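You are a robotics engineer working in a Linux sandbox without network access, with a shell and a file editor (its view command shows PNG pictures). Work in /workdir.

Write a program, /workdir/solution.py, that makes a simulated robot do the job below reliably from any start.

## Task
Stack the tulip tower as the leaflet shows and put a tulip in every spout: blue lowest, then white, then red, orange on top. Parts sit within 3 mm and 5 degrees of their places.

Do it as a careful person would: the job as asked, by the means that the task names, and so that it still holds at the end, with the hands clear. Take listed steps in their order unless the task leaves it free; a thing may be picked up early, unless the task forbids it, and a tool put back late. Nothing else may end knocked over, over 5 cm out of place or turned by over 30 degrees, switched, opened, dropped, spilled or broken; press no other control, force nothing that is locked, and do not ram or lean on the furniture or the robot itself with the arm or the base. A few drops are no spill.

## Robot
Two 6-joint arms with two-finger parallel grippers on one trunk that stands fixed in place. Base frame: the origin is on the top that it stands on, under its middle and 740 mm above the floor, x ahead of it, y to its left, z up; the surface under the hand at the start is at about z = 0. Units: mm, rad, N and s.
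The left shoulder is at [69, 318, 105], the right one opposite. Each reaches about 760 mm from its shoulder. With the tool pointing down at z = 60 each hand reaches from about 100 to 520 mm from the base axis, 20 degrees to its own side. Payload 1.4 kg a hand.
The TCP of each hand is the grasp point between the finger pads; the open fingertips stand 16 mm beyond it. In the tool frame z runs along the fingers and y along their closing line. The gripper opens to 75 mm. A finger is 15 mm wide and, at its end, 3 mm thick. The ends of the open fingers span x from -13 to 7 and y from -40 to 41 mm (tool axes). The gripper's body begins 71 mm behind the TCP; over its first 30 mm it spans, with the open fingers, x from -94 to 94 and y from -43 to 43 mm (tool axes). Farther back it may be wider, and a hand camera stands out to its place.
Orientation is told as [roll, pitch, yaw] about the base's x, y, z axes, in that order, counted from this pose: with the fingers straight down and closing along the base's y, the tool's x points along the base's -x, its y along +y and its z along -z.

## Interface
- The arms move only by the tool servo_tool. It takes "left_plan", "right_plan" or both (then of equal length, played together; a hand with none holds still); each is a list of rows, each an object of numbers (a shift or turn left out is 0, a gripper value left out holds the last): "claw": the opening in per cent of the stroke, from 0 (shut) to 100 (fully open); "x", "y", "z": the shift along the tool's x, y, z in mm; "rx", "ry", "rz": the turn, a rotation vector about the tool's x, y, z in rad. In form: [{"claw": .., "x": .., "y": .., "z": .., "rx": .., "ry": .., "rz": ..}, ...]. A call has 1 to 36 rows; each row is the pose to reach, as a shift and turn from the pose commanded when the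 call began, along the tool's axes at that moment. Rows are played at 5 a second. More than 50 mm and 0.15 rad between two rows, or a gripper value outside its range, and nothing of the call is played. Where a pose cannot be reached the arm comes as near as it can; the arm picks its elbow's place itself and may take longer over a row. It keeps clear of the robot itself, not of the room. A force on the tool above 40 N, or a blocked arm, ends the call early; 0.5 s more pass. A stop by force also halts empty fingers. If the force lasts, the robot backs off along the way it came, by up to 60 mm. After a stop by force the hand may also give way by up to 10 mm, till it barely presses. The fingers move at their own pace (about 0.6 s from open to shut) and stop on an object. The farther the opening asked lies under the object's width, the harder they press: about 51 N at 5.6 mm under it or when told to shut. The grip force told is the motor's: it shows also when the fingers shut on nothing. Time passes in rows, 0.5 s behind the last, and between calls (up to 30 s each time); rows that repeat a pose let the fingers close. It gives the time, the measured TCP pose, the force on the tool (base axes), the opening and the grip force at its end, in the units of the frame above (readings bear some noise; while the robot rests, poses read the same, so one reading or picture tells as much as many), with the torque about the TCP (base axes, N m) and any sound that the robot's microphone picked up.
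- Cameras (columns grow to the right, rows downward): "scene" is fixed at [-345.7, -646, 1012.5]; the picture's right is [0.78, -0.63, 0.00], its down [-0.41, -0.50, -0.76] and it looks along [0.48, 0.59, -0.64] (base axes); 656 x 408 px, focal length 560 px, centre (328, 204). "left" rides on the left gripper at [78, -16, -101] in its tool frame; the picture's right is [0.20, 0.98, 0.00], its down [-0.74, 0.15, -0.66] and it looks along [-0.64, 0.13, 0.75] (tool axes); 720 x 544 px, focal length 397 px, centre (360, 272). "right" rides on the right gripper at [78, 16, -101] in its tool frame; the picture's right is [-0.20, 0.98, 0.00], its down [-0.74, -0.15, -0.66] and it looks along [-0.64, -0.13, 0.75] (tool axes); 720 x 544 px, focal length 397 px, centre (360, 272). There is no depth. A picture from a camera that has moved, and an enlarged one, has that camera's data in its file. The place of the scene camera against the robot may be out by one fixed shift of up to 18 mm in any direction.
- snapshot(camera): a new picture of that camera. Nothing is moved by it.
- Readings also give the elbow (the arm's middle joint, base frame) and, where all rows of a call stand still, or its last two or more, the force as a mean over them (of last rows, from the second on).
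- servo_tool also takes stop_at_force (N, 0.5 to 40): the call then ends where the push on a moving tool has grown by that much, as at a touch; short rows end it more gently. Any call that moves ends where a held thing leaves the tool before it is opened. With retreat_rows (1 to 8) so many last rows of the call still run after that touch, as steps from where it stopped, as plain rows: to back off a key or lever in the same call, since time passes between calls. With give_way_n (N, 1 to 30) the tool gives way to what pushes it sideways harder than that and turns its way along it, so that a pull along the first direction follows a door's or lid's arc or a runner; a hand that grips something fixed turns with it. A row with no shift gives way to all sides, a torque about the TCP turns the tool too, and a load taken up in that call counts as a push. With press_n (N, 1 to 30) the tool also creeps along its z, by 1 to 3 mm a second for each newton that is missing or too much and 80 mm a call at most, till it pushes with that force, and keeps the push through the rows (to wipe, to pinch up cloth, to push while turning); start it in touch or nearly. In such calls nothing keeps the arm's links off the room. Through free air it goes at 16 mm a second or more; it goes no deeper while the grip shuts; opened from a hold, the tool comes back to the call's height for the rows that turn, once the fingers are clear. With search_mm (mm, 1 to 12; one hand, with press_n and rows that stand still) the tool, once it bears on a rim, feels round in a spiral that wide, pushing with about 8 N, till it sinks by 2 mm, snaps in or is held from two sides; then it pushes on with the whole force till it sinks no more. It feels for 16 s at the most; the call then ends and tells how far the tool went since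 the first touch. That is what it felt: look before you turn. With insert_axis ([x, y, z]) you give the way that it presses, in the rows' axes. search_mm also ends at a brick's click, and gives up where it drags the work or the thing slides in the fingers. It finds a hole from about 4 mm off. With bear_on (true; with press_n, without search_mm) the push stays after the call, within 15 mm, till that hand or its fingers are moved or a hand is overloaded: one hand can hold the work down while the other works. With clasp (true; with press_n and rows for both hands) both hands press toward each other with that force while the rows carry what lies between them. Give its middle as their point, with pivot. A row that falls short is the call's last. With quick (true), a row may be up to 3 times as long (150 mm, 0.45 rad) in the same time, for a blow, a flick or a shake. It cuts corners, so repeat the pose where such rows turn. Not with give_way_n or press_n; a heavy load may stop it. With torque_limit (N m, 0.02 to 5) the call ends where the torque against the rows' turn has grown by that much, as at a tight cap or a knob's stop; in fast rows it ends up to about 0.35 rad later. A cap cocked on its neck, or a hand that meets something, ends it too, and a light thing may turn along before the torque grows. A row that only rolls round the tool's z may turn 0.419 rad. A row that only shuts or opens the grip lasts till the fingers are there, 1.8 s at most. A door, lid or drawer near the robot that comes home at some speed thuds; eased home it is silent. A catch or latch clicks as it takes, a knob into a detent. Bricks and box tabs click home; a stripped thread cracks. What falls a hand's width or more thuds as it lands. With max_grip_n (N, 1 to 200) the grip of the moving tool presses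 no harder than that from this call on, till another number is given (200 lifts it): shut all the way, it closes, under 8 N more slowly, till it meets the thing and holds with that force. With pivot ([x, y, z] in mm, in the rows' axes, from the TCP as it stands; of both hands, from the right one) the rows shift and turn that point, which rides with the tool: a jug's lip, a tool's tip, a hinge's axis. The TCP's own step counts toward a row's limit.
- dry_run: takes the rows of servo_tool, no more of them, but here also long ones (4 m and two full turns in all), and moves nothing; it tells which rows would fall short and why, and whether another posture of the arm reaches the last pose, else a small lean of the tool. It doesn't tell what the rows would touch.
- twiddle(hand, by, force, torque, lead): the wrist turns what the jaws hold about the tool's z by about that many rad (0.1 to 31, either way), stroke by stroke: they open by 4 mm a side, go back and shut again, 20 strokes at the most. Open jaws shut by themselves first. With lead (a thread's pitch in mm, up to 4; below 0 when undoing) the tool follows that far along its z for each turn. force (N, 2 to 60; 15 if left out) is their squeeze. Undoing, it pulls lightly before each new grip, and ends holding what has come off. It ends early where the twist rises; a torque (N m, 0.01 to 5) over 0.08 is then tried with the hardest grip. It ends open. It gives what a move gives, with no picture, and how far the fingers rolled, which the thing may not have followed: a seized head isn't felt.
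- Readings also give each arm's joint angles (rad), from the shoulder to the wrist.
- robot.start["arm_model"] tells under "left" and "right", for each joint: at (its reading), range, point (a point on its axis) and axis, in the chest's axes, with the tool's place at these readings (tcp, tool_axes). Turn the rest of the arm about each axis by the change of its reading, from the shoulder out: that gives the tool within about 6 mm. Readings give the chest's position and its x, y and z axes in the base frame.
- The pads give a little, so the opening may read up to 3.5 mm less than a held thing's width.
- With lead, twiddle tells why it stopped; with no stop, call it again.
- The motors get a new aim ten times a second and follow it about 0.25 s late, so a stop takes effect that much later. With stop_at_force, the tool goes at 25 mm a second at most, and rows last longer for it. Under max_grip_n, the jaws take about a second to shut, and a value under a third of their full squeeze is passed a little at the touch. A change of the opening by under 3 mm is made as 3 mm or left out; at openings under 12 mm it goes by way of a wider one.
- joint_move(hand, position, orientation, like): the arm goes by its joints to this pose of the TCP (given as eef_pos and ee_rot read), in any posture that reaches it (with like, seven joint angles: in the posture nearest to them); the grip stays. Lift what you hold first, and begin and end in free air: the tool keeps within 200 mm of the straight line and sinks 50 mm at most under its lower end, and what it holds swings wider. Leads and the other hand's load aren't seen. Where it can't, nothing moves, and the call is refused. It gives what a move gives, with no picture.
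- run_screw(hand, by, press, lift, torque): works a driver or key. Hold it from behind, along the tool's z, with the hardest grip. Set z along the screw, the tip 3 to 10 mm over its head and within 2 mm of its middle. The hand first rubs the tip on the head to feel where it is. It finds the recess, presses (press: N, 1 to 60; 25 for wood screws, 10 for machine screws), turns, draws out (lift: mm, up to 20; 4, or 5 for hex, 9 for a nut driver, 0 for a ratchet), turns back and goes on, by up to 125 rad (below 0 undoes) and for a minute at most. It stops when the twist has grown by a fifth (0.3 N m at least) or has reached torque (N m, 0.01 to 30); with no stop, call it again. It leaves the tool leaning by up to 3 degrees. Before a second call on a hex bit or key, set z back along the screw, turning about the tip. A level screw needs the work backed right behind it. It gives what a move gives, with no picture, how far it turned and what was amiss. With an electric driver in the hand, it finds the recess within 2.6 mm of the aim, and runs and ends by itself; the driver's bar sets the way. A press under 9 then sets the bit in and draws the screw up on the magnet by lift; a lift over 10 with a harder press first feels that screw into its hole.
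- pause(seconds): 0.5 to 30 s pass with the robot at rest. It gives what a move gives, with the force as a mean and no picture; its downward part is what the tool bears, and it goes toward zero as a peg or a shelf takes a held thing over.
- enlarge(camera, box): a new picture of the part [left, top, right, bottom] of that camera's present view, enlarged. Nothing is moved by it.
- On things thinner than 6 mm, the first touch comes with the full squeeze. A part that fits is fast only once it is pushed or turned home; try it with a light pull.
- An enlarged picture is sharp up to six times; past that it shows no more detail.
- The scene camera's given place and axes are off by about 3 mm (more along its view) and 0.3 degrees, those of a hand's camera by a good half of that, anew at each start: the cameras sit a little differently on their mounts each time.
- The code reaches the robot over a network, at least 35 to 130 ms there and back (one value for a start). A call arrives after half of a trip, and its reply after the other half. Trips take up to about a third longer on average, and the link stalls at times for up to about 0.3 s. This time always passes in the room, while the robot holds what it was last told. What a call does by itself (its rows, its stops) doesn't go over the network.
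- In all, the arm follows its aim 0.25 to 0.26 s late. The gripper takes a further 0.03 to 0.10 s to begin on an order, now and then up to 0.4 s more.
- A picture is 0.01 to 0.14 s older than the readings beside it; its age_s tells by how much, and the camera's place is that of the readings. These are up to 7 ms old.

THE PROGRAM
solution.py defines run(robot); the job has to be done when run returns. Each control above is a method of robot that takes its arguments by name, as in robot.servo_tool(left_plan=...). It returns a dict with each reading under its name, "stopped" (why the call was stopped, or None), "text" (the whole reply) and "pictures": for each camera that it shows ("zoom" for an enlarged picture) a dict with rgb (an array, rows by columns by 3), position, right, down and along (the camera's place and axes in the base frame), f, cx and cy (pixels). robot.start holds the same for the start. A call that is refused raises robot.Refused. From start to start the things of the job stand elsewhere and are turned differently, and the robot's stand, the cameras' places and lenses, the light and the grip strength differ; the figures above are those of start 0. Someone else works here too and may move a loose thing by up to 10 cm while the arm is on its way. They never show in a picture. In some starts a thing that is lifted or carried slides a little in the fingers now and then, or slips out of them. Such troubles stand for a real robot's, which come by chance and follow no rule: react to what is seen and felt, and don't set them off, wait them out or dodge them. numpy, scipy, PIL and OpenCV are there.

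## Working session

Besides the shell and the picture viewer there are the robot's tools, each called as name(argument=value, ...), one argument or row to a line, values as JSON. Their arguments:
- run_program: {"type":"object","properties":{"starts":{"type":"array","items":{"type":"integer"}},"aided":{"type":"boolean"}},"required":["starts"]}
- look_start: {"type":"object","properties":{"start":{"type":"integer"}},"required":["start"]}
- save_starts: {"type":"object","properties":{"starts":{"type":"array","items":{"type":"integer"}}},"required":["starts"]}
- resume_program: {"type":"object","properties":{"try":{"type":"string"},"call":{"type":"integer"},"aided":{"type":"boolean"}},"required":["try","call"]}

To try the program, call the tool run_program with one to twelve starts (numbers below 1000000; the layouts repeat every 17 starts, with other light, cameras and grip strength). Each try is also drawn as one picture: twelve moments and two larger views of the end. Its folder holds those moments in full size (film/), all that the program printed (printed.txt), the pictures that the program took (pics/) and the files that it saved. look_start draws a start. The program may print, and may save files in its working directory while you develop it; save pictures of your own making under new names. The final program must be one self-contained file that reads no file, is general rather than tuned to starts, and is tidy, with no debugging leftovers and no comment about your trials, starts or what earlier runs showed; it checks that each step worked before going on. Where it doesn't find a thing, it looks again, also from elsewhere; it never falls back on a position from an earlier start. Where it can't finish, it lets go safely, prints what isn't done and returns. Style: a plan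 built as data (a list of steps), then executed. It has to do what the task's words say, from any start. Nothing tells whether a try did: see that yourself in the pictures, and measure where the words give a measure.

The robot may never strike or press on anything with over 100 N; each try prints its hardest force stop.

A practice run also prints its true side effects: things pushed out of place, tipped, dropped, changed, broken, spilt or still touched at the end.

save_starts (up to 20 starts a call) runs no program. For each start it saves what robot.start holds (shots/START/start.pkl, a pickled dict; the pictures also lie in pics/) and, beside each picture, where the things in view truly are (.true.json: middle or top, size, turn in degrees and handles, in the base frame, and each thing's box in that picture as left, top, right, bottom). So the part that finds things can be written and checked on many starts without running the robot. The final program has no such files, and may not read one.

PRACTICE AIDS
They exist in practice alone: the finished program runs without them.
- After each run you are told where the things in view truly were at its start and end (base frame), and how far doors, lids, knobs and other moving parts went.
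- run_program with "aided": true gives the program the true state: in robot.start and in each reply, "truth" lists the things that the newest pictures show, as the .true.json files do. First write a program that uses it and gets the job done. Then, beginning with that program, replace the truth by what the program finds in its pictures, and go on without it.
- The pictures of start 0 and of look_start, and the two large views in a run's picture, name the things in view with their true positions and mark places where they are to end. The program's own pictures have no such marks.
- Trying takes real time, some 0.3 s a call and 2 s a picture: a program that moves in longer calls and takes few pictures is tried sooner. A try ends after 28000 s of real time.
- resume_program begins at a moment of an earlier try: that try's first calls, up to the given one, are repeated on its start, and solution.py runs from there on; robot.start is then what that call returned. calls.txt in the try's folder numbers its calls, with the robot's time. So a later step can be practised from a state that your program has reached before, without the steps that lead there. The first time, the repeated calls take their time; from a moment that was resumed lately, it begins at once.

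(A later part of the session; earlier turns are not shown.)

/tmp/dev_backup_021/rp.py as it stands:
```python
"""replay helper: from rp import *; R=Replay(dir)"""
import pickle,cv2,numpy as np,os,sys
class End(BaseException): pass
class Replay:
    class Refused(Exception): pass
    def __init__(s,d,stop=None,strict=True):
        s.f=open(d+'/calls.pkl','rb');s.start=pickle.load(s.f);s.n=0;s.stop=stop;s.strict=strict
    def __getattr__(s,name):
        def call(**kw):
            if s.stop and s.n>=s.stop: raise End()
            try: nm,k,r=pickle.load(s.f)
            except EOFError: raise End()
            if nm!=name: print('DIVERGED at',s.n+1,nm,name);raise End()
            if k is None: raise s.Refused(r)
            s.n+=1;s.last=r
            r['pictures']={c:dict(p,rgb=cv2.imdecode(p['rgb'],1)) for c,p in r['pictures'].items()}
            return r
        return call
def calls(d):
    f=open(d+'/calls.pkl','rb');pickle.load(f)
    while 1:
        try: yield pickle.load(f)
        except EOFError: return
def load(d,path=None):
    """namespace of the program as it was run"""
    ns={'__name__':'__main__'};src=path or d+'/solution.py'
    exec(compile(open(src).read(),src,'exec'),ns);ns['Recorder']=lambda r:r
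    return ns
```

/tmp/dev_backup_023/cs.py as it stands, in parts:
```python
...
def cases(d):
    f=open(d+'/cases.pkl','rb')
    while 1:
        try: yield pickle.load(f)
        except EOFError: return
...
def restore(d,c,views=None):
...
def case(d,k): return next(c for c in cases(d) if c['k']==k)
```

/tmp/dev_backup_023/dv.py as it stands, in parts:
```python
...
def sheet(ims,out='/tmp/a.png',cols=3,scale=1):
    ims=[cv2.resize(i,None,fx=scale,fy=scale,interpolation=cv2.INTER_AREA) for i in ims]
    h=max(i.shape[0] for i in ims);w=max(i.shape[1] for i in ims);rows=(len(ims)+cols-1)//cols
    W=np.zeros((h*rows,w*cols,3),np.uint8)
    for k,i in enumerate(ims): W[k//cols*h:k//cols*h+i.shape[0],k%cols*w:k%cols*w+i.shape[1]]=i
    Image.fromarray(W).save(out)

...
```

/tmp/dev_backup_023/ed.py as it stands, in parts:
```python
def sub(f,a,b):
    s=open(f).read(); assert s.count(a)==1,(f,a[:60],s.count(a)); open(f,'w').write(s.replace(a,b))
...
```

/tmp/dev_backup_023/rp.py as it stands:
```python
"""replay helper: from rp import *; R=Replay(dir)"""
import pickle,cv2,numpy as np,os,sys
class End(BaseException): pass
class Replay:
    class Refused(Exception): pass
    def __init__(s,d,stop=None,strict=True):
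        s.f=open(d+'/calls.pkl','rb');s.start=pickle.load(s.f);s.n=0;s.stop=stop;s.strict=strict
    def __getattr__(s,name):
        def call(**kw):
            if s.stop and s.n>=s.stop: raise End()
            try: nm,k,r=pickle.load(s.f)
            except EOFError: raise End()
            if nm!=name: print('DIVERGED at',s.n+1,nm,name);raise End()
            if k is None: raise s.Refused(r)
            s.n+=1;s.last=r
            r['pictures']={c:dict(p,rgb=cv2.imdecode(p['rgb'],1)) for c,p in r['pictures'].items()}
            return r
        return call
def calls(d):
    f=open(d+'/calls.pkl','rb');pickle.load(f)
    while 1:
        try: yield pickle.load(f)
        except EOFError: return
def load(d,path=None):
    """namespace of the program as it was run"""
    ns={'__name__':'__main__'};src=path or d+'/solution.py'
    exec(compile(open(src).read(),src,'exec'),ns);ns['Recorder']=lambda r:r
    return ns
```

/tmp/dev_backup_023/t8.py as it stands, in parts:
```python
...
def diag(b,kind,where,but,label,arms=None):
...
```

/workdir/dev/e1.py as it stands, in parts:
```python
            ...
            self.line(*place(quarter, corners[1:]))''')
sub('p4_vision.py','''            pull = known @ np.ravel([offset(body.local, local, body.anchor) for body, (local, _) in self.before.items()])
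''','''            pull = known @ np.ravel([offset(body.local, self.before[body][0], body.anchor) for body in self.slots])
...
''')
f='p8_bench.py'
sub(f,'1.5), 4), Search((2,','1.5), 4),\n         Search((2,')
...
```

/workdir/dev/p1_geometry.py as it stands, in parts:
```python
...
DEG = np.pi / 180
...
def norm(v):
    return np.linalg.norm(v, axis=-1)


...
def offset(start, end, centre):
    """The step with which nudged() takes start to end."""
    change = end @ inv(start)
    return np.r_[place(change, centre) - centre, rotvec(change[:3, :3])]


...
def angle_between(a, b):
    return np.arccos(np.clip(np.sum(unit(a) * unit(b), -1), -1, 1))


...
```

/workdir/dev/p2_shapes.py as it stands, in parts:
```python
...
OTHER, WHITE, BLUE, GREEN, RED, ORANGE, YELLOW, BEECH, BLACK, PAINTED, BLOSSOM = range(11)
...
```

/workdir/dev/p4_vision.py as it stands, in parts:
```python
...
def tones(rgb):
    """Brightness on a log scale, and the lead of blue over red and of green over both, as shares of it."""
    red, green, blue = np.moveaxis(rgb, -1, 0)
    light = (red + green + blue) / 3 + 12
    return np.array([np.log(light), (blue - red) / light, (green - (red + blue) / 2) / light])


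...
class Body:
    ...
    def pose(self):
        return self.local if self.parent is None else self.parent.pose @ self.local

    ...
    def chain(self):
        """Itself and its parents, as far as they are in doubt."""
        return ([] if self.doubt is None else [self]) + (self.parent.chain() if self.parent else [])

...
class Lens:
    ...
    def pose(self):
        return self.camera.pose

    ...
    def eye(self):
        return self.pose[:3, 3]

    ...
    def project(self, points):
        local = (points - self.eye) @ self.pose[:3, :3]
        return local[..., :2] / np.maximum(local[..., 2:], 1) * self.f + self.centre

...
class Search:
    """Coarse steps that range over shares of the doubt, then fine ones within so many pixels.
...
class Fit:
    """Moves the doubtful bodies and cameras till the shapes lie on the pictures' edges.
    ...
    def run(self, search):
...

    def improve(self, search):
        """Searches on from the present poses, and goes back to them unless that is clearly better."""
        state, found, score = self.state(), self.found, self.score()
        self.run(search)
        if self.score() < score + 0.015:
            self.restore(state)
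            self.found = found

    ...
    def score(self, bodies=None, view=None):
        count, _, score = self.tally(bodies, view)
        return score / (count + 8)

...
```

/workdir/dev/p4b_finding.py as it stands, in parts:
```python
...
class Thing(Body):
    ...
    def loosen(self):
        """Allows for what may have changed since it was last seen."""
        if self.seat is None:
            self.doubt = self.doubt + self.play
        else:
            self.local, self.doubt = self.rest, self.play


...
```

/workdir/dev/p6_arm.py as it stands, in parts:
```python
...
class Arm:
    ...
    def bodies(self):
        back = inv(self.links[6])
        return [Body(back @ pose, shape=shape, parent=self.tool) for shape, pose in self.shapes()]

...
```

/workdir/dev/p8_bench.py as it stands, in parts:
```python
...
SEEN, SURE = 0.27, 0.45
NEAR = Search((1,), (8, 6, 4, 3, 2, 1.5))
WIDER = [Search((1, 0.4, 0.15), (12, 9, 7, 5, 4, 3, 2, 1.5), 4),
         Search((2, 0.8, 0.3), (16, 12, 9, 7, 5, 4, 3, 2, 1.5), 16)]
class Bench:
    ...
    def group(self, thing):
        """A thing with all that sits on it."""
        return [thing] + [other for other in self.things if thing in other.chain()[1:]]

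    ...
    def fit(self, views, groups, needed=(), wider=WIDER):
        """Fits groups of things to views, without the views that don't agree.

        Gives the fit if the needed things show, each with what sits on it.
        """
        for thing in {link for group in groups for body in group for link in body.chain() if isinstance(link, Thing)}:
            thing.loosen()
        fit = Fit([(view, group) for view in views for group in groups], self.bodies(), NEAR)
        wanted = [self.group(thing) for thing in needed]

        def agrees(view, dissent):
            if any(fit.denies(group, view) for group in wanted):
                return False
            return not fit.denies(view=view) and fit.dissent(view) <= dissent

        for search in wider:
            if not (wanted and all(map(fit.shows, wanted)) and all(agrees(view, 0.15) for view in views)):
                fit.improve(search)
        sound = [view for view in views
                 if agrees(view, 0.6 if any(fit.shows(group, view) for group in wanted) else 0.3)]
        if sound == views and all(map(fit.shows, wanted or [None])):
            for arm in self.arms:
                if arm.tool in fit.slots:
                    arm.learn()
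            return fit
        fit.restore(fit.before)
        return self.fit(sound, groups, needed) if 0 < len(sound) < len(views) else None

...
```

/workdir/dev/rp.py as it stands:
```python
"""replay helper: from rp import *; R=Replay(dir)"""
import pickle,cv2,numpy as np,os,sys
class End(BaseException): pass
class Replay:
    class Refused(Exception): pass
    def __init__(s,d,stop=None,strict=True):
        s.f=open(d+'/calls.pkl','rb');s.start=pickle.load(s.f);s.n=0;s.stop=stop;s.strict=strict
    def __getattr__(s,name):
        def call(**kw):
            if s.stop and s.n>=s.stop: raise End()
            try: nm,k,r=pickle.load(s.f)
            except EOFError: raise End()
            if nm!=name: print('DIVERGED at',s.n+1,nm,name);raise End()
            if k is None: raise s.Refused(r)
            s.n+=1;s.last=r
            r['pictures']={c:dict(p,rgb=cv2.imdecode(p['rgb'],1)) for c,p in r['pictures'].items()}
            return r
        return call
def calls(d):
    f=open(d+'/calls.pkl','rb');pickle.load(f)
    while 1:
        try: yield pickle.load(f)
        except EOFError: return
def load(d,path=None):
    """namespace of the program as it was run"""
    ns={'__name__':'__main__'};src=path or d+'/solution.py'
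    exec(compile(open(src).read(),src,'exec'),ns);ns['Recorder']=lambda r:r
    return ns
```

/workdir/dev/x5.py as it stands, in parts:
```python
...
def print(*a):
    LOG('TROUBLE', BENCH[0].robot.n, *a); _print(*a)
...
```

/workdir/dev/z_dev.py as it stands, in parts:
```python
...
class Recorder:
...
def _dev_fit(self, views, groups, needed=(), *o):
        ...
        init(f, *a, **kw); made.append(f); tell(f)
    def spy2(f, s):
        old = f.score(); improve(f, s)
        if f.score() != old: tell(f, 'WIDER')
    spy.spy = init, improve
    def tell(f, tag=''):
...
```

```bash
cd /workdir/dev; cat cases.py; echo -----; cat cs.py; echo -----; cat f6.py; echo ----; cat f8.py; ls /workdir/runs/*/cases.pkl; df -h /workdir | tail -1
```

```text
"""python cases.py rundir... : replay and dump every top-level fit as plain data -> rundir/cases.pkl"""
import sys,os,pickle; sys.path.insert(0,'/workdir/dev'); os.makedirs('/tmp/rp',exist_ok=True)
from rp import *
import io,contextlib
for d in [os.path.abspath(x) for x in sys.argv[1:]]:
    cwd=os.getcwd();os.chdir('/tmp/rp')
    ns=load(d);ns['DRAW']=False;R=Replay(d);B=ns['Bench'];old=B.fit;depth=[0];out=open(d+'/cases.pkl','wb')
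    V=ns['View'];vi=V.__init__
    def init(s,name,picture,camera): vi(s,name,picture,camera);s.picture=picture
    V.__init__=init
    def fit(b,views,groups,needed=(),*k):
        if depth[0]: return old(b,views,groups,needed,*k)
        th=b.things;tools=[a.tool for a in b.arms]
        par=lambda t:None if t.parent is None else ('t',th.index(t.parent)) if t.parent in th else ('a',tools.index(t.parent))
        f=sys._getframe(1);names=[]
        while f: names.append(f.f_code.co_name);f=f.f_back
        c=dict(k=int(repr(ns['_count'])[6:-1]),n=R.n,stack=names[:5],things=[(t.kind.name,t.local,t.doubt,t.pivot,par(t),t.seat,t.play) for t in th],
            arms=[(a.errors,a.doubt,a.motors,a.way,a.gap,th.index(a.load) if a.load else None) for a in b.arms],scene=b.scene.camera.local,
            views=[(v.name,dict(v.picture,rgb=cv2.imencode('.png',v.picture['rgb'])[1])) for v in views],groups=[[th.index(t) for t in g] for g in groups],needed=[th.index(t) for t in needed])
        c=pickle.loads(pickle.dumps(c))
        depth[0]=1
        try: r=old(b,views,groups,needed,*k)
        finally: depth[0]=0
        c['ok']=r is not None;pickle.dump(c,out);return r
    B.fit=fit
    with contextlib.redirect_stdout(io.StringIO()):
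        try: ns['run'](R)
        except End: print('END',file=sys.stderr)
    out.close();os.chdir(cwd)
-----
from dv import *
KINDS = {k.name: k for k in CHINA + list(TULIPS.values()) + [SOME_TULIP, HOLDER, LEAFLET]}
def cases(d):
    f=open(d+'/cases.pkl','rb')
    while 1:
        try: yield pickle.load(f)
        except EOFError: return
_b={}
def restore(d,c,views=None):
    if d not in _b:
        class R: start=pickle.load(open(d+'/calls.pkl','rb'))
        _b[d]=Bench(R)
    b=_b[d];b.rng=np.random.default_rng(0);b.missing={};b.scene.camera.local=c['scene']
    b.things=[Thing(l,D,KINDS[n].shape,pv,None,pl,KINDS[n],s,None if s is None else seated(KINDS[n],None,s).rest) for n,l,D,pv,p,s,pl in c['things']]
    for t,row in zip(b.things,c['things']):
        p=row[4];t.parent=p and (b.things[p[1]] if p[0]=='t' else b.arms[p[1]].tool)
    b.leaflet=(b.all(LEAFLET) or [None])[0]
    for a,(e,D,m,w,g,l) in zip(b.arms,c['arms']): a.errors,a.doubt,a.motors,a.way,a.gap=e,D,m,w,g;a.aim=m;a.load=None if l is None else b.things[l];a.predict()
    cam=lambda n:Body(np.eye(4),spread(2,0.03),pivot=np.zeros(3),parent=b.scene.camera) if n=='scene' else next(a.camera for a in b.arms if a.name==n)
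    if views is None: views=[View(n,dict(p,rgb=cv2.imdecode(p['rgb'],1)),cam(n)) for n,p in c['views']]
    else:
        for v in views: v.camera=cam(v.name)
    return b,views,[[b.things[i] for i in g] for g in c['groups']],[b.things[i] for i in c['needed']]
def case(d,k): return next(c for c in cases(d) if c['k']==k)
-----
"""scores of true and displaced things under variants"""
from cs import *
import cs,dv,sys
made=[];init=Fit.__init__
def spy(f,*a): init(f,*a);made.append(f)
Fit.__init__=spy
R=[];rng=np.random.default_rng(1)
for d in sys.argv[3:]:
    for c in cases(d):
        if c['k']%int(sys.argv[2])!=3 or not c['ok'] or c['k']<12: continue
        views=None;ang=rng.uniform(0,6.3)
        for mix in (0,.6,1):
            dv.MIX=mix
            b,views,groups,needed=restore(d,c,views);b.surveyed=True;made.clear()
            b.fit(views,groups,needed,[]);f=made[0];b2=None
            solids=solids_of(f.bodies)
            for (v,t),row in f.found.items():
                if row[0]>45:
                    e=Edges(v,t.shape,t.pose,solids,200);g,tr,_=match(v,e,2);w=tr*e.weights
                    s=w*e.sided
                    R.append((mix,'P',d[-11:],c['k'],v.name,t.kind.name,row[0],row[2]/(row[0]+8),row[1]/(row[0]+5),(s@g)/(s.sum()+1e-9),np.sqrt(w@g**2/(w.sum()+1e-9)),e.scale))
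            if needed and c['stack'][1]=='sight':
                b,views,groups,needed=restore(d,c,views);b.surveyed=True;made.clear()
                t=needed[0];t.local=shifted(t.local,60*np.array([np.cos(ang),np.sin(ang),0]))
                b.fit(views,groups,needed,[]);f=made[0]
                for x in (b.group(t),):
                    row=f.tally(x,views[0])
                    if row[0]>45: R.append((mix,'N',d[-11:],c['k'],views[0].name,t.kind.name,row[0],row[2]/(row[0]+8),0,0,0,0))
pickle.dump(R,open(sys.argv[1],'wb'))
----
from cs import *
import dv,sys
made=[];init=Fit.__init__
def spy(f,*a): init(f,*a);made.append(f)
Fit.__init__=spy
out=[]
for a in sys.argv[1:]:
    d,k,name=a.split(':');d='../runs/'+d;c=case(d,int(k))
    b,views,groups,needed=restore(d,c);b.surveyed=True;made.clear()
    r=b.fit(views,groups,needed);f=made[0];v=views[0]
    t=min((t for t in b.things if name in t.kind.name and f.tally([t])[0]>30),key=lambda t:norm(t.centre-v.eye))
    if t.rest is not None: print(offset(t.rest,t.local,t.anchor)*(1,1,1,57,57,57))
    solids=solids_of(f.bodies);e=Edges(v,t.shape,t.pose,solids,300);g,tr,sc=match(v,e,1.5)
    p=v.project(place(t.pose,t.shape.vertices));m=np.clip((p.min(0)+p.max(0))/2,110,v.size-110).astype(int);S=3
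    im=cv2.resize(v.rgb.astype(np.uint8)[m[1]-110:m[1]+110,m[0]-110:m[0]+110],None,fx=S,fy=S,interpolation=cv2.INTER_CUBIC)
    for q,s in zip(e.pixels,sc): cv2.circle(im,tuple(np.rint(((q-m+110+.5)*S-.5)*16).astype(int)),20,(0,255,0) if s>.42 else (255,0,255),-1,cv2.LINE_AA,4)
    out.append(im);print(a,f.score([t]),e.scale)
sheet(out,'/tmp/m.png',2)
/workdir/runs/020_start1/cases.pkl
/workdir/runs/020_start22/cases.pkl
/workdir/runs/020_start6/cases.pkl
/workdir/runs/020_start8/cases.pkl
/workdir/runs/021_start0/cases.pkl
/workdir/runs/021_start2/cases.pkl
/workdir/runs/021_start27/cases.pkl
/workdir/runs/021_start3/cases.pkl
/workdir/runs/021_start7/cases.pkl
/workdir/runs/021_start9/cases.pkl
/workdir/runs/022_start0/cases.pkl
/workdir/runs/022_start27/cases.pkl
/workdir/runs/022_start28/cases.pkl
/workdir/runs/022_start38/cases.pkl
/workdir/runs/022_start47/cases.pkl
/workdir/runs/022_start67/cases.pkl
/workdir/runs/023_start12/cases.pkl
/workdir/runs/023_start14/cases.pkl
/workdir/runs/023_start15/cases.pkl
/workdir/runs/023_start18/cases.pkl
/workdir/runs/023_start24/cases.pkl
/workdir/runs/023_start39/cases.pkl
/dev/vda        252G   15G   67G  18% /
```

```bash
cd /workdir/dev; export OMP_NUM_THREADS=1 OPENBLAS_NUM_THREADS=1; (timeout 560 python cases.py ../runs/025_start14 &  timeout 560 python cases.py ../runs/025_start103; wait); for s in 15 102 103 104 105; do echo == $s; grep -c "  fit" ../runs/025_start$s/dev.log; grep -E "REJ|TROUBLE|WIDER|END" ../runs/025_start$s/dev.log | cut -c1-200; done
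```

```text
== 15
139
  fit 0 call 23 l:0.76/415 |  | l [-1.7 -5.9  0.4] [ 0.3 -0.3 -1.5] 1.0s WIDER
TROUBLE 678 The tower is stacked, with a tulip in every spout.
END cpu 337 real 2255
== 102
148
TROUBLE 652 The tower is stacked, with a tulip in every spout.
END cpu 343 real 2222
== 103
150
  fit 16 call 63 r:0.80/222 |  | r [-2.  -1.1 -2.8] [-0.3 -0.9  0.2] 1.9s WIDER
  fit 47 call 195 r:0.72/469 l:0.71/391 s:0.71/497 | small:0.74/340 spire:0.70/725 | spire [ 8.8 -2.7 11.6] [ -1.1 -10.3   0.6] 3.5s WIDER
TROUBLE 195 Trying again, as the spire can't be set down as it is held.
TROUBLE 732 The tower is stacked, with a tulip in every spout.
END cpu 327 real 2374
== 104
151
  fit 14 call 61 r:0.85/686 |  0.9s WIDER
TROUBLE 752 The tower is stacked, with a tulip in every spout.
END cpu 345 real 2433
== 105
148
  fit 0 call 20 l:0.71/337 |  | l [ -4.6 -12.3  -5.2] [-0.8  0.   1.1] 1.2s WIDER
  fit 3 call 29 r:0.23/712 | holde:0.08/56 tulip:0.22/75 tulip:0.23/68 tulip:0.36/75 tulip:0.16/70 tulip:0.37/48 tulip:0.09/75 large:0.08/61 small:0.11/68 plint:0.40/51 | r [ -88.1 -136.1   57.8] [ 9.
  fit 3 REJECTED
TROUBLE 671 The tower is stacked, with a tulip in every spout.
END cpu 317 real 2222
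```

```bash
cd /workdir/dev; export OMP_NUM_THREADS=1 OPENBLAS_NUM_THREADS=1; cat > g1.py <<'E'
from cs import *
import dv,sys
d='../runs/025_start14'
for k in map(int,sys.argv[1:]):
    c=case(d,k);views=None
    for name,search in (('fine',Search((),(8,6,4,3,2,1.5))),('finer',Search((),(4,3,2,1.5))),('near',NEAR),('coarse only',Search((1,),()))):
        b,views,groups,needed=restore(d,c,views);b.surveyed=True
        for thing in {link for group in groups for body in group for link in body.chain() if isinstance(link, Thing)}: thing.loosen()
        f=Fit([(v,g) for v in views for g in groups],b.bodies(),search)
        t=needed[0]
        print(k,name,'%.2f'%f.score(),[round(f.score([t],v),2) for v in views],offset(f.before[t][0],t.local,t.anchor)*(1,1,1,57,57,57), np.sqrt(np.diag(f.before[t][1]))*(1,1,1,57,57,57))
E
python g1.py 52 53 56 58 65; sed -n 60,113p p4b_finding.py | head -5; grep -n "class Thing" -A45 p4b_finding.py
```

```text
52 fine 0.62 [np.float64(0.49), np.float64(0.53), np.float64(0.5)] [ 0.33  3.19 -0.4  -0.13  0.7   0.07] [2.12 1.41 2.12 0.98 2.81 0.98]
52 finer 0.52 [np.float64(0.37), np.float64(0.28), np.float64(0.46)] [ 0.14  2.69 -0.05  0.15  0.92  0.34] [2.12 1.41 2.12 0.98 2.81 0.98]
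52 near 0.62 [np.float64(0.49), np.float64(0.52), np.float64(0.5)] [ 0.34  3.21 -0.4  -0.23  0.85  0.04] [2.12 1.41 2.12 0.98 2.81 0.98]
52 coarse only 0.99 [np.float64(0.94), np.float64(0.94), np.float64(0.9)] [ 1.12  3.35 -0.62  0.08  0.66  0.27] [2.12 1.41 2.12 0.98 2.81 0.98]
53 fine 0.59 [np.float64(0.52), np.float64(0.5), np.float64(0.34)] [ 0.02  0.35  0.14 -1.02  0.68 -0.54] [1.52 1.02 1.56 0.94 2.08 0.87]
53 finer 0.61 [np.float64(0.52), np.float64(0.52), np.float64(0.46)] [ 0.09  0.09 -0.1  -0.17  0.21 -0.02] [1.52 1.02 1.56 0.94 2.08 0.87]
53 near 0.47 [np.float64(0.32), np.float64(0.21), np.float64(0.32)] [ 1.84  2.2   1.16 -0.15 10.54 -1.89] [1.52 1.02 1.56 0.94 2.08 0.87]
53 coarse only 0.99 [np.float64(0.95), np.float64(0.95), np.float64(0.93)] [ 1.76  1.59 -0.86 -1.11  2.75 -1.62] [1.52 1.02 1.56 0.94 2.08 0.87]
56 fine 0.61 [np.float64(0.5), np.float64(0.53), np.float64(0.47)] [ 0.21 -0.1  -0.58  0.27 -0.94  0.3 ] [1.56 1.04 1.64 1.16 2.28 1.03]
56 finer 0.61 [np.float64(0.5), np.float64(0.52), np.float64(0.46)] [ 0.21 -0.08 -0.58  0.28 -0.98  0.27] [1.56 1.04 1.64 1.16 2.28 1.03]
56 near 0.49 [np.float64(0.32), np.float64(0.5), np.float64(0.16)] [ 0.28  2.62 -0.58 -0.5  -0.38 -0.55] [1.56 1.04 1.64 1.16 2.28 1.03]
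56 coarse only 0.99 [np.float64(0.94), np.float64(0.95), np.float64(0.92)] [ 1.33  1.57 -1.1  -3.4   1.05 -1.28] [1.56 1.04 1.64 1.16 2.28 1.03]
58 fine 0.61 [np.float64(0.52), np.float64(0.51), np.float64(0.34)] [ 0.19  0.24 -0.12 -1.02  0.59 -0.73] [1.91 1.72 1.91 1.49 2.19 1.4 ]
58 finer 0.62 [np.float64(0.52), np.float64(0.53), np.float64(0.45)] [ 0.32 -0.03 -0.38  0.17  0.36  0.12] [1.91 1.72 1.91 1.49 2.19 1.4 ]
58 near 0.47 [np.float64(0.3), np.float64(0.23), np.float64(0.28)] [ 1.87  3.14  1.68 -2.08  9.54 -6.65] [1.91 1.72 1.91 1.49 2.19 1.4 ]
58 coarse only 0.99 [np.float64(0.94), np.float64(0.95), np.float64(0.92)] [ 2.38  1.57 -1.54 -1.66  3.21 -2.65] [1.91 1.72 1.91 1.49 2.19 1.4 ]
65 fine 0.47 [np.float64(0.38), np.float64(0.25), np.float64(0.24)] [-0.89 -0.69  0.59  0.12 -0.88  0.13] [1.52 1.03 1.56 1.08 2.1  0.94]
65 finer 0.46 [np.float64(0.35), np.float64(0.23), np.float64(0.23)] [-0.56 -0.37  0.51  0.01 -0.01 -0.23] [1.52 1.03 1.56 1.08 2.1  0.94]
65 near 0.37 [np.float64(0.28), np.float64(0.17), np.float64(0.1)] [ 2.27  2.   -1.55 -0.33  6.5  -0.65] [1.52 1.03 1.56 1.08 2.1  0.94]
65 coarse only 0.99 [np.float64(0.95), np.float64(0.95), np.float64(0.92)] [ 3.27  0.84 -2.74 -1.63  3.55 -0.96] [1.52 1.03 1.56 1.08 2.1  0.94]


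def leads(view, kind, spots, known):
    """The spots at which a kind's telltale paints show outside the known bodies, best first and well apart."""
    mask = np.zeros(view.size[::-1], np.uint8)
6:class Thing(Body):
7-    """A body of a kind. If it is seated, seat is that seat on the parent, and rest how it should lie there."""
8-    kind: Kind = None
9-    seat: np.ndarray = None
10-    rest: np.ndarray = None
11-
12-    def become(self, other):
13-        vars(self).update(vars(other))
14-
15-    def paint_as(self, kind):
16-        self.kind, self.shape = kind, kind.shape
17-
18-    def loosen(self):
19-        """Allows for what may have changed since it was last seen."""
20-        if self.seat is None:
21-            self.doubt = self.doubt + self.play
22-        else:
23-            self.local, self.doubt = self.rest, self.play
24-
25-
26-def turned(doubt, pose):
27-    """A doubt in a pose's own axes, told in those of its parent."""
28-    both = np.kron(np.eye(2), pose[:3, :3])
29-    return both @ doubt @ both.T
30-
31-
32-def seated(kind, parent, seat):
33-    """A thing in a seat of another; in a leaning seat it droops."""
34-    play = spread(0.5, (1.8, 1.8, 1)) if kind.is_tulip else spread((0.5, 0.5, 0.3), (0.25, 0.25, 1.2))
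35-    rest = nudged(seat, np.r_[0, 0, 0, unit(np.cross(EZ, seat[:3, 2])) * DROOP], place(seat, 12 * EZ))
36-    return Thing(rest, turned(play, seat), kind.shape, 12 * EZ, parent, turned(play, seat), kind, seat, rest)
37-
38-
39-def table_doubt(thing, shift, turn):
40-    """The doubt about a thing that rests on the table."""
41-    upright = abs(thing.local[2, 2]) > 0.99
42-    doubt = spread((shift, shift, 0.3 if upright else 1.5), (0.1, 0.1, turn) if upright else (2, 2, turn))
43-    return doubt + spread((0, 0, 2), (0.3, 1.5, 0)) * (thing.shape is LEAFLET.shape)
44-
45-
46-def standing(kind, pose=np.eye(4), shift=2.0, turn=1.0):
47-    thing = Thing(pose, shape=kind.shape, kind=kind, play=spread((0.8, 0.8, 0), (0, 0, 0.4)))
48-    thing.doubt = table_doubt(thing, shift, turn)
49-    return thing
50-
51-
```

```bash
cd /workdir/dev; export OMP_NUM_THREADS=1 OPENBLAS_NUM_THREADS=1; cat > g2.py <<'E'
from cs import *
import dv,sys
FINE=Search((),(4,3,2,1.5))
for d in sys.argv[2:]:
  for c in cases(d):
    if c['k']%int(sys.argv[1])!=1 or c['k']<12: continue
    views=None;out=[]
    for name,search in (('near',NEAR),('fine',FINE)):
        b,views,groups,needed=restore(d,c,views);b.surveyed=True
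        for thing in {link for group in groups for body in group for link in body.chain() if isinstance(link, Thing)}: thing.loosen()
        f=Fit([(v,g) for v in views for g in groups],b.bodies(),search)
        t=needed[0] if needed else None
        out.append((f.score(),f.score([t]) if t else 0,t.pose.copy() if t else np.eye(4)))
        if name=='fine':
            f.run(NEAR);out.append((f.score(),f.score([t]) if t else 0,t.pose.copy() if t else np.eye(4)))
    df=lambda a,b:'%4.1f/%4.1f'%(norm(a[2][:3,3]-b[2][:3,3]),angle_between(a[2][:3,2],b[2][:3,2])/DEG)
    print(d[-11:],c['k'],c['stack'][1][:8],t and t.kind.name[:6],' '.join('%.3f(%.2f)'%o[:2] for o in out),df(out[0],out[1]),df(out[0],out[2]),flush=True)
E
(timeout 560 python g2.py 3 ../runs/025_start14 ../runs/023_start15 ../runs/022_start47 > /tmp/g2a.txt & timeout 560 python g2.py 3 ../runs/025_start103 ../runs/023_start24 ../runs/022_start28 > /tmp/g2b.txt; wait); cat /tmp/g2a.txt /tmp/g2b.txt | python -c "
import sys,re
n=0;a=b=0
for l in sys.stdin:
    s=[float(x) for x in re.findall(r'(\d\.\d\d\d)\(',l)];n+=1
    if s[1]>s[0]+.003 or s[2]>s[0]+.01 or s[2]<s[0]-.01: print(l.strip())
    a+=s[1]<s[0]-.02
print(n,a)"
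```

```text
025_start14 52 measure spire 0.624(0.51) 0.523(0.39) 0.479(0.31)  0.4/ 0.1  7.1/ 7.8
025_start14 58 measure spire 0.471(0.28) 0.619(0.51) 0.477(0.28)  5.0/ 9.8  0.2/ 0.4
025_start14 61 measure spire 0.480(0.32) 0.609(0.51) 0.484(0.33)  4.5/ 0.8  0.6/ 0.2
025_start14 64 measure small  0.498(0.65) 0.605(0.67) 0.496(0.61)  0.1/ 0.1  0.2/ 0.1
025_start14 76 measure small  0.491(0.64) 0.605(0.67) 0.485(0.64)  0.1/ 0.1  0.0/ 0.0
025_start14 79 measure spire 0.502(0.35) 0.611(0.51) 0.504(0.34)  3.3/ 0.5  0.7/ 0.2
025_start14 82 measure small  0.471(0.61) 0.598(0.67) 0.475(0.62)  0.3/ 0.2  0.1/ 0.0
025_start14 85 measure spire 0.511(0.34) 0.610(0.50) 0.528(0.35)  3.6/ 0.6  0.4/ 0.1
025_start14 91 measure spire 0.484(0.36) 0.554(0.42) 0.486(0.35)  3.1/ 0.6  0.6/ 0.1
025_start14 103 measure spire 0.492(0.31) 0.624(0.50) 0.488(0.31)  5.0/ 0.9  0.7/ 0.3
025_start14 106 measure small  0.470(0.61) 0.601(0.67) 0.496(0.63)  0.8/ 0.2  0.7/ 0.1
023_start15 46 measure blue t 0.820(0.89) 0.843(0.89) 0.843(0.89)  0.0/ 0.0  0.0/ 0.0
022_start47 139 sight holder 0.750(0.00) 0.755(0.00) 0.752(0.00)  0.0/ 0.0  0.0/ 0.0
022_start28 19 sight medium 0.691(0.71) 0.695(0.71) 0.679(0.71)  0.0/ 0.0  0.0/ 0.0
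022_start28 73 sight holder 0.732(0.00) 0.736(0.00) 0.733(0.00)  0.0/ 0.0  0.0/ 0.0
257 24
```

```bash
cd /workdir/dev; export OMP_NUM_THREADS=1 OPENBLAS_NUM_THREADS=1; cat > g3.py <<'E'
from cs import *
import dv,sys
d='../runs/025_start14';c=case(d,53)
b,views,groups,needed=restore(d,c);out=[]
bs=dv.best_shifts
def spy(view,groups,reach,warps):
    r=bs(view,groups,reach,warps);print(view.name,len(groups),round(reach),r[0][:3].tolist(),round(r[1],3));return r
dv.best_shifts=spy
Fit([(v,g) for v in views for g in groups],b.bodies(),NEAR)
for v in views:
    m=v.project(needed[0].centre).astype(int);sl=np.s_[max(m[1]-130,0):m[1]+130,max(m[0]-130,0):m[0]+130]
    z=lambda im:cv2.resize(im.astype(np.uint8)[sl],(520,520),interpolation=cv2.INTER_CUBIC)
    out+= [z(v.rgb),z(np.dstack([v.paint[WHITE],v.paint[WHITE],v.paint[BLUE]])*255)]
    t=tones(v.smooth)[:,sl[0],sl[1]]
    out.append(cv2.resize(np.dstack([np.clip(128+t[1]*300,0,255)]*3).astype(np.uint8),(520,520)))
sheet(out,'/tmp/m.png',3)
E
python g3.py
```

```text
right 3 21 [[1.5031639478206869, -1.5031639478206869], [1.5031639478206869, -1.5031639478206869], [1.5031639478206869, -1.5031639478206869]] 0.182
right 1 14 [[0.0, 1.2]] 0.157
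left 8 18 [[0.0, 0.0], [0.0, 0.0], [0.0, 0.0]] 0.214
left 1 25 [[-14.558298500014827, 0.0]] 0.189
scene 9 19 [[1.3627786919741436, 0.0], [1.3627786919741436, 0.0], [1.3627786919741436, 0.0]] 0.355
scene 1 25 [[-1.7932662209468977, 14.346129767575182]] 0.202
```

View /tmp/m.png

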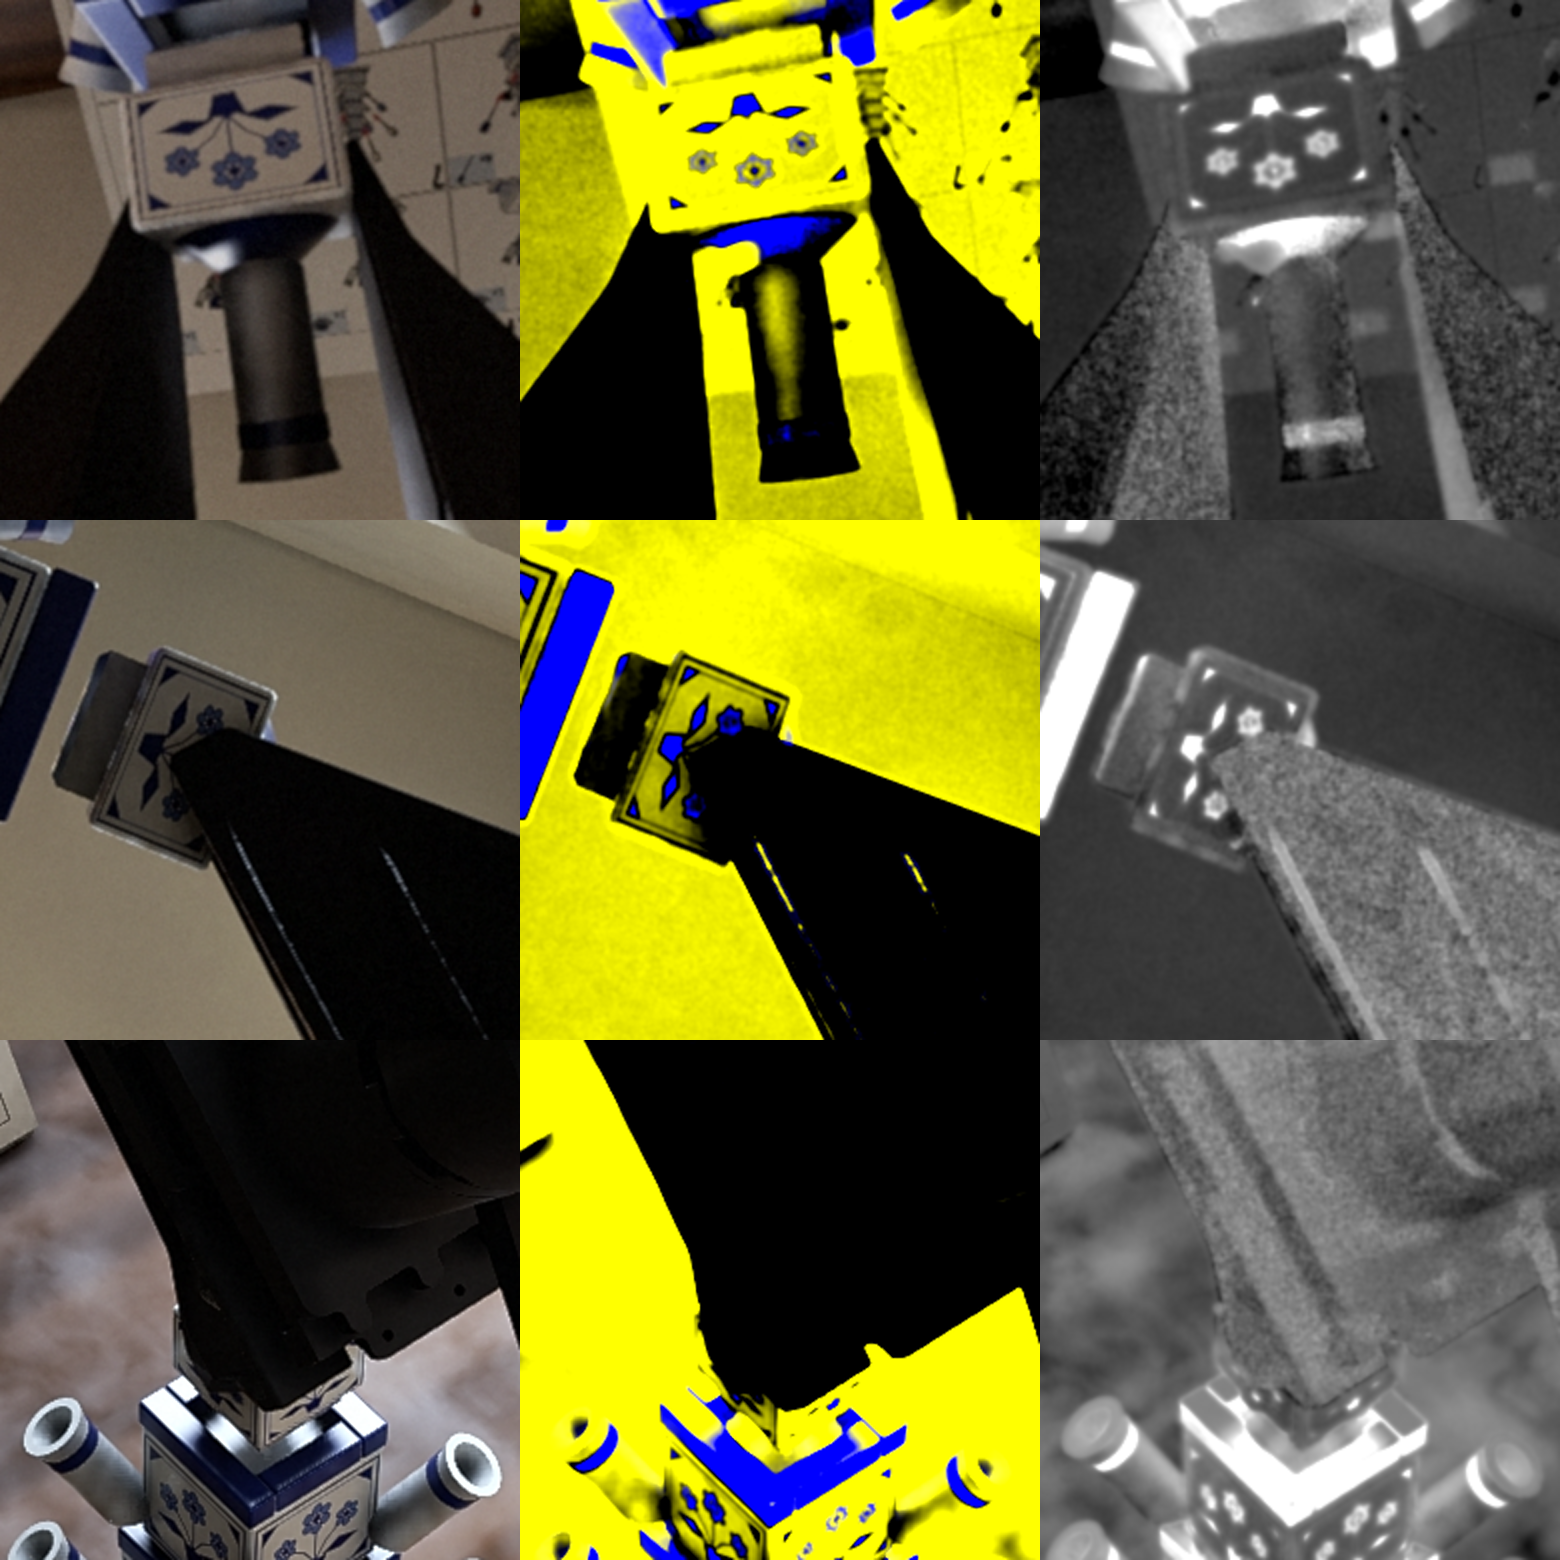

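```bash
cd /workdir/dev; export OMP_NUM_THREADS=1 OPENBLAS_NUM_THREADS=1; cat ed.py; cp -r /workdir/dev /tmp/dev_backup_025; cat > /tmp/e.py <<'E'
from ed import *
sub('p4_vision.py','''    def improve(self, search):
        """Searches on from the present poses, and goes back to them unless that is clearly better."""
        state, found, score = self.state(), self.found, self.score()
        self.run(search)
''','''    def improve(self, search, afresh=()):
        """Searches on, for some bodies afresh, and goes back to the present poses unless that is clearly better."""
        state, found, score = self.state(), self.found, self.score()
        self.restore({body: self.before[body] for body in afresh})
        self.run(search)
''')
sub('p8_bench.py','''NEAR = Search((1,), (8, 6, 4, 3, 2, 1.5))
''','''FINE, NEAR = Search((), (4, 3, 2, 1.5)), Search((1,), (8, 6, 4, 3, 2, 1.5))
''')
sub('p8_bench.py','''        wanted = [self.group(thing) for thing in needed]

''','''        for afresh in filter(None, (fit.slots, [arm.load for arm in self.arms if arm.load in fit.slots])):
            fit.improve(FINE, afresh)
        wanted = [self.group(thing) for thing in needed]

''')
sub('z_dev.py','''    def spy2(f, s):
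        old = f.score(); improve(f, s)
        if f.score() != old: tell(f, 'WIDER')''','''    def spy2(f, s, *a):
        old = f.score(); improve(f, s, *a)
        if f.score() != old: tell(f, 'AFRESH' if a else 'WIDER')''')
E
PYTHONPATH=. python /tmp/e.py; cat dv.py; cat f3.py; cat p4b_finding.py | sed -n 50,113p
```

```text
def sub(f,a,b):
    s=open(f).read(); assert s.count(a)==1,(f,a[:60],s.count(a)); open(f,'w').write(s.replace(a,b))
def cut(f,a,b,new=''):
    """replace from the start of a up to (not including) b"""
    s=open(f).read(); assert s.count(a)==1,(f,a[:60],s.count(a)); i=s.index(a); j=len(s) if b is None else s.index(b,i+1); open(f,'w').write(s[:i]+new+s[j:])
import glob,pickle,json,time,sys
from PIL import Image
for f in sorted(glob.glob('/workdir/dev/p[0-9]*_*.py'),key=lambda f:f.replace('_','!')): exec(compile(open(f).read(),f,'exec'))
np.set_printoptions(precision=2,suppress=True,linewidth=200)
def draw(view,items,others=(),sc=1,gain=1):
    im=cv2.resize(np.clip(view.rgb*gain,0,255).astype(np.uint8),None,fx=sc,fy=sc,interpolation=cv2.INTER_CUBIC)
    S=Solids(list(items)+list(others))
    for sh,po in items:
        e=Edges(view,sh,po,S,3000)
        for p,w in zip(e.pixels,e.weights):
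            cv2.circle(im,tuple(np.rint(((p+.5)*sc-.5)*16).astype(int)),12,(0,255,0) if w>.5 else (255,0,255),-1,cv2.LINE_AA,4)
    return im
def sheet(ims,out='/tmp/a.png',cols=3,scale=1):
    ims=[cv2.resize(i,None,fx=scale,fy=scale,interpolation=cv2.INTER_AREA) for i in ims]
    h=max(i.shape[0] for i in ims);w=max(i.shape[1] for i in ims);rows=(len(ims)+cols-1)//cols
    W=np.zeros((h*rows,w*cols,3),np.uint8)
    for k,i in enumerate(ims): W[k//cols*h:k//cols*h+i.shape[0],k%cols*w:k%cols*w+i.shape[1]]=i
    Image.fromarray(W).save(out)

def wire(view,items,im=None,gain=1):
    im=np.clip(255*(view.rgb/255)**gain,0,255).astype(np.uint8).copy() if im is None else im
    for sh,po in items:
        for c in sh.corners:
            P=place(po,c)
            if ((P-view.eye)@view.pose[:3,2]).min()<5: continue
            cv2.polylines(im,[cv2.convexHull(np.rint(view.project(P)).astype(np.int32))],True,(0,255,0),1)
    return im
def loadpic(f):
    p=json.load(open(f[:-4]+'.json'));p['rgb']=np.array(Image.open(f).convert('RGB'));return p
def fixed(p,name='scene'): return View(name,p,Body(camera_pose(p)))
from cs import *
import sys
made=[];init=Fit.__init__;imp=Fit.improve
def spy(f,*a): f.n=0;init(f,*a);f.s0=f.score();made.append(f)
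def spy2(f,s): f.n+=1;imp(f,s)
Fit.__init__=spy;Fit.improve=spy2
chis=[];learn=Arm.learn
def lspy(a):
    st=offset(a.links[6],a.tool.local,a.links[6,:3,3]);chis.append(st@np.linalg.inv(a.effects@a.doubt@a.effects.T)@st);learn(a)
Arm.learn=lspy
for d in sys.argv[2:]:
    n=w=0;T=0;chis.clear()
    for c in cases(d):
        if c['k']%int(sys.argv[1]): continue
        b,views,groups,needed=restore(d,c);b.surveyed=True;made.clear();t=time.process_time()
        r=b.fit(views,groups,needed);T+=time.process_time()-t;n+=1;f=made[0];w+=f.n>0
        low=[(x.kind.name[:5],v.name[0],'%.2f/%d'%(f.score(b.group(x),v),f.tally(b.group(x),v)[0])) for v in views for x in b.things if x.parent is None and f.tally(b.group(x),v)[0]>45 and f.score(b.group(x),v)<.3]
        if (r is not None)!=c['ok'] or len(made)>1 or f.score()>f.s0+.01 or low:
            print(d[-11:],c['k'],c['stack'][0:2],'old',c['ok'],'new',r is not None,[v.name[0] for v in r.views] if r else '','%.2f>%.2f'%(f.s0,f.score()),' '.join('%s:%.2f,%.2f'%(v.name[0],f.score(None,v),f.dissent(v)) for v in views),low,flush=True)
    print(d[-11:],'n',n,'wide',w,'%.1fs'%(T/n),'chi',np.percentile(chis,[50,80,95,100]),flush=True)


def whole(group):
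    """The kind of the first of some things, with the others on it."""
    root, shape = group[0], Shape()
    if len(group) == 1:
        return copy.copy(root.kind)
    for thing in group:
        shape.add(thing.shape, inv(root.pose) @ thing.pose)
    return Kind(root.kind.name, shape.done(), root.kind.telltales, 1)


def leads(view, kind, spots, known):
    """The spots at which a kind's telltale paints show outside the known bodies, best first and well apart."""
    mask = np.zeros(view.size[::-1], np.uint8)
    for body in known:
        for corners in body.shape.corners:
            points = place(body.pose, corners)
            if ((points - view.eye) @ view.pose[:3, 2]).min() > 5:
                cv2.fillConvexPoly(mask, cv2.convexHull(np.rint(view.project(points)).astype(np.int32)), 1)
    mask = cv2.dilate(mask, np.ones((5, 5), np.uint8))
    points = spots + EZ * (12 if kind.is_tulip else kind.shape.middle[2])
    points = points[view.shows(view.project(points))]
    pixels, covers = view.project(points), []
    for paint, share in itertools.product(kind.telltales, (0.4, 0.75)):
        half = share * kind.shape.reach * view.scale(points)[:, None]
        (x0, y0), (x1, y1) = (np.clip(np.rint(pixels + way * half), 0, view.size).astype(int).T for way in (-1, 1))
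        total = cv2.integral(view.paint[paint] * (1 - mask))
        covers.append((total[y1, x1] - total[y0, x1] - total[y1, x0] + total[y0, x0]) / (4 * half[:, 0] ** 2))
    strength, found = np.exp(np.log(np.maximum(covers, 0.0005)).mean(0)), []
    while len(points) and strength.max() > 0.012 and len(found) < 8:
        found.append(points[strength.argmax()] * (1, 1, 0))
        strength = strength * (norm(points - points[strength.argmax()]) > max(0.8 * kind.shape.reach, 50))
    return found


def guesses(view, kind, spot, rests):
    """Poses of a kind near a spot, each with how well it lies on the picture's paints."""
    for rest in rests:
        whole = 360 // kind.turns if abs(rest[2, 2]) > 0.99 else 360
        for yaw in np.arange(-30, 31, 10) if kind.shape is LEAFLET.shape else np.arange(0, whole, 15):
            pose = spin(EZ * yaw * DEG) @ rest
            middle = spot + place(pose, kind.shape.middle) * EZ
            pose = shifted(pose, middle - place(pose, kind.shape.middle))
            edges = Edges(view, kind.shape, pose, Solids([(kind.shape, pose)]), 110)
            if len(edges.points):
                shift, score = best_shifts(view, [edges], max(42, 0.55 * kind.shape.reach) * edges.scale)
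                ray = view.rays(view.project(middle[None]) + shift)[0]
                if ray[2] < -0.1:
                    yield score, shifted(pose, view.eye + ray * (middle - view.eye)[2] / ray[2] - middle)


def recognise(view, kinds, spot, known, fallen):
    """The share of edges that show, the kind and the pose of what fits best near a spot."""
    results, sight = [(0, None, None)], np.r_[unit(spot - view.eye), 0, 0, 0]
    for kind in kinds:
        options = guesses(view, kind, spot, kind.rests if fallen else kind.rests[:1])
        for _, pose in sorted(options, key=lambda option: -option[0])[:4 if fallen else 3]:
            trial, thing = view.at(view.pose), standing(kind, pose, 0.06 * kind.shape.reach, 8)
            trial.camera.pivot, trial.camera.doubt = np.zeros(3), np.outer(sight, sight) * 12 ** 2 + spread(0.01, 0.001)
            fit = Fit([(trial, [thing])], known, Search((1,), (8, 6, 4, 3, 2, 2)))
            count, trust, _ = fit.tally()
            results.append((trust / (count + 5) * ramp(count, 20, 80), kind, thing.pose))
    return max(results, key=lambda result: result[0])
```

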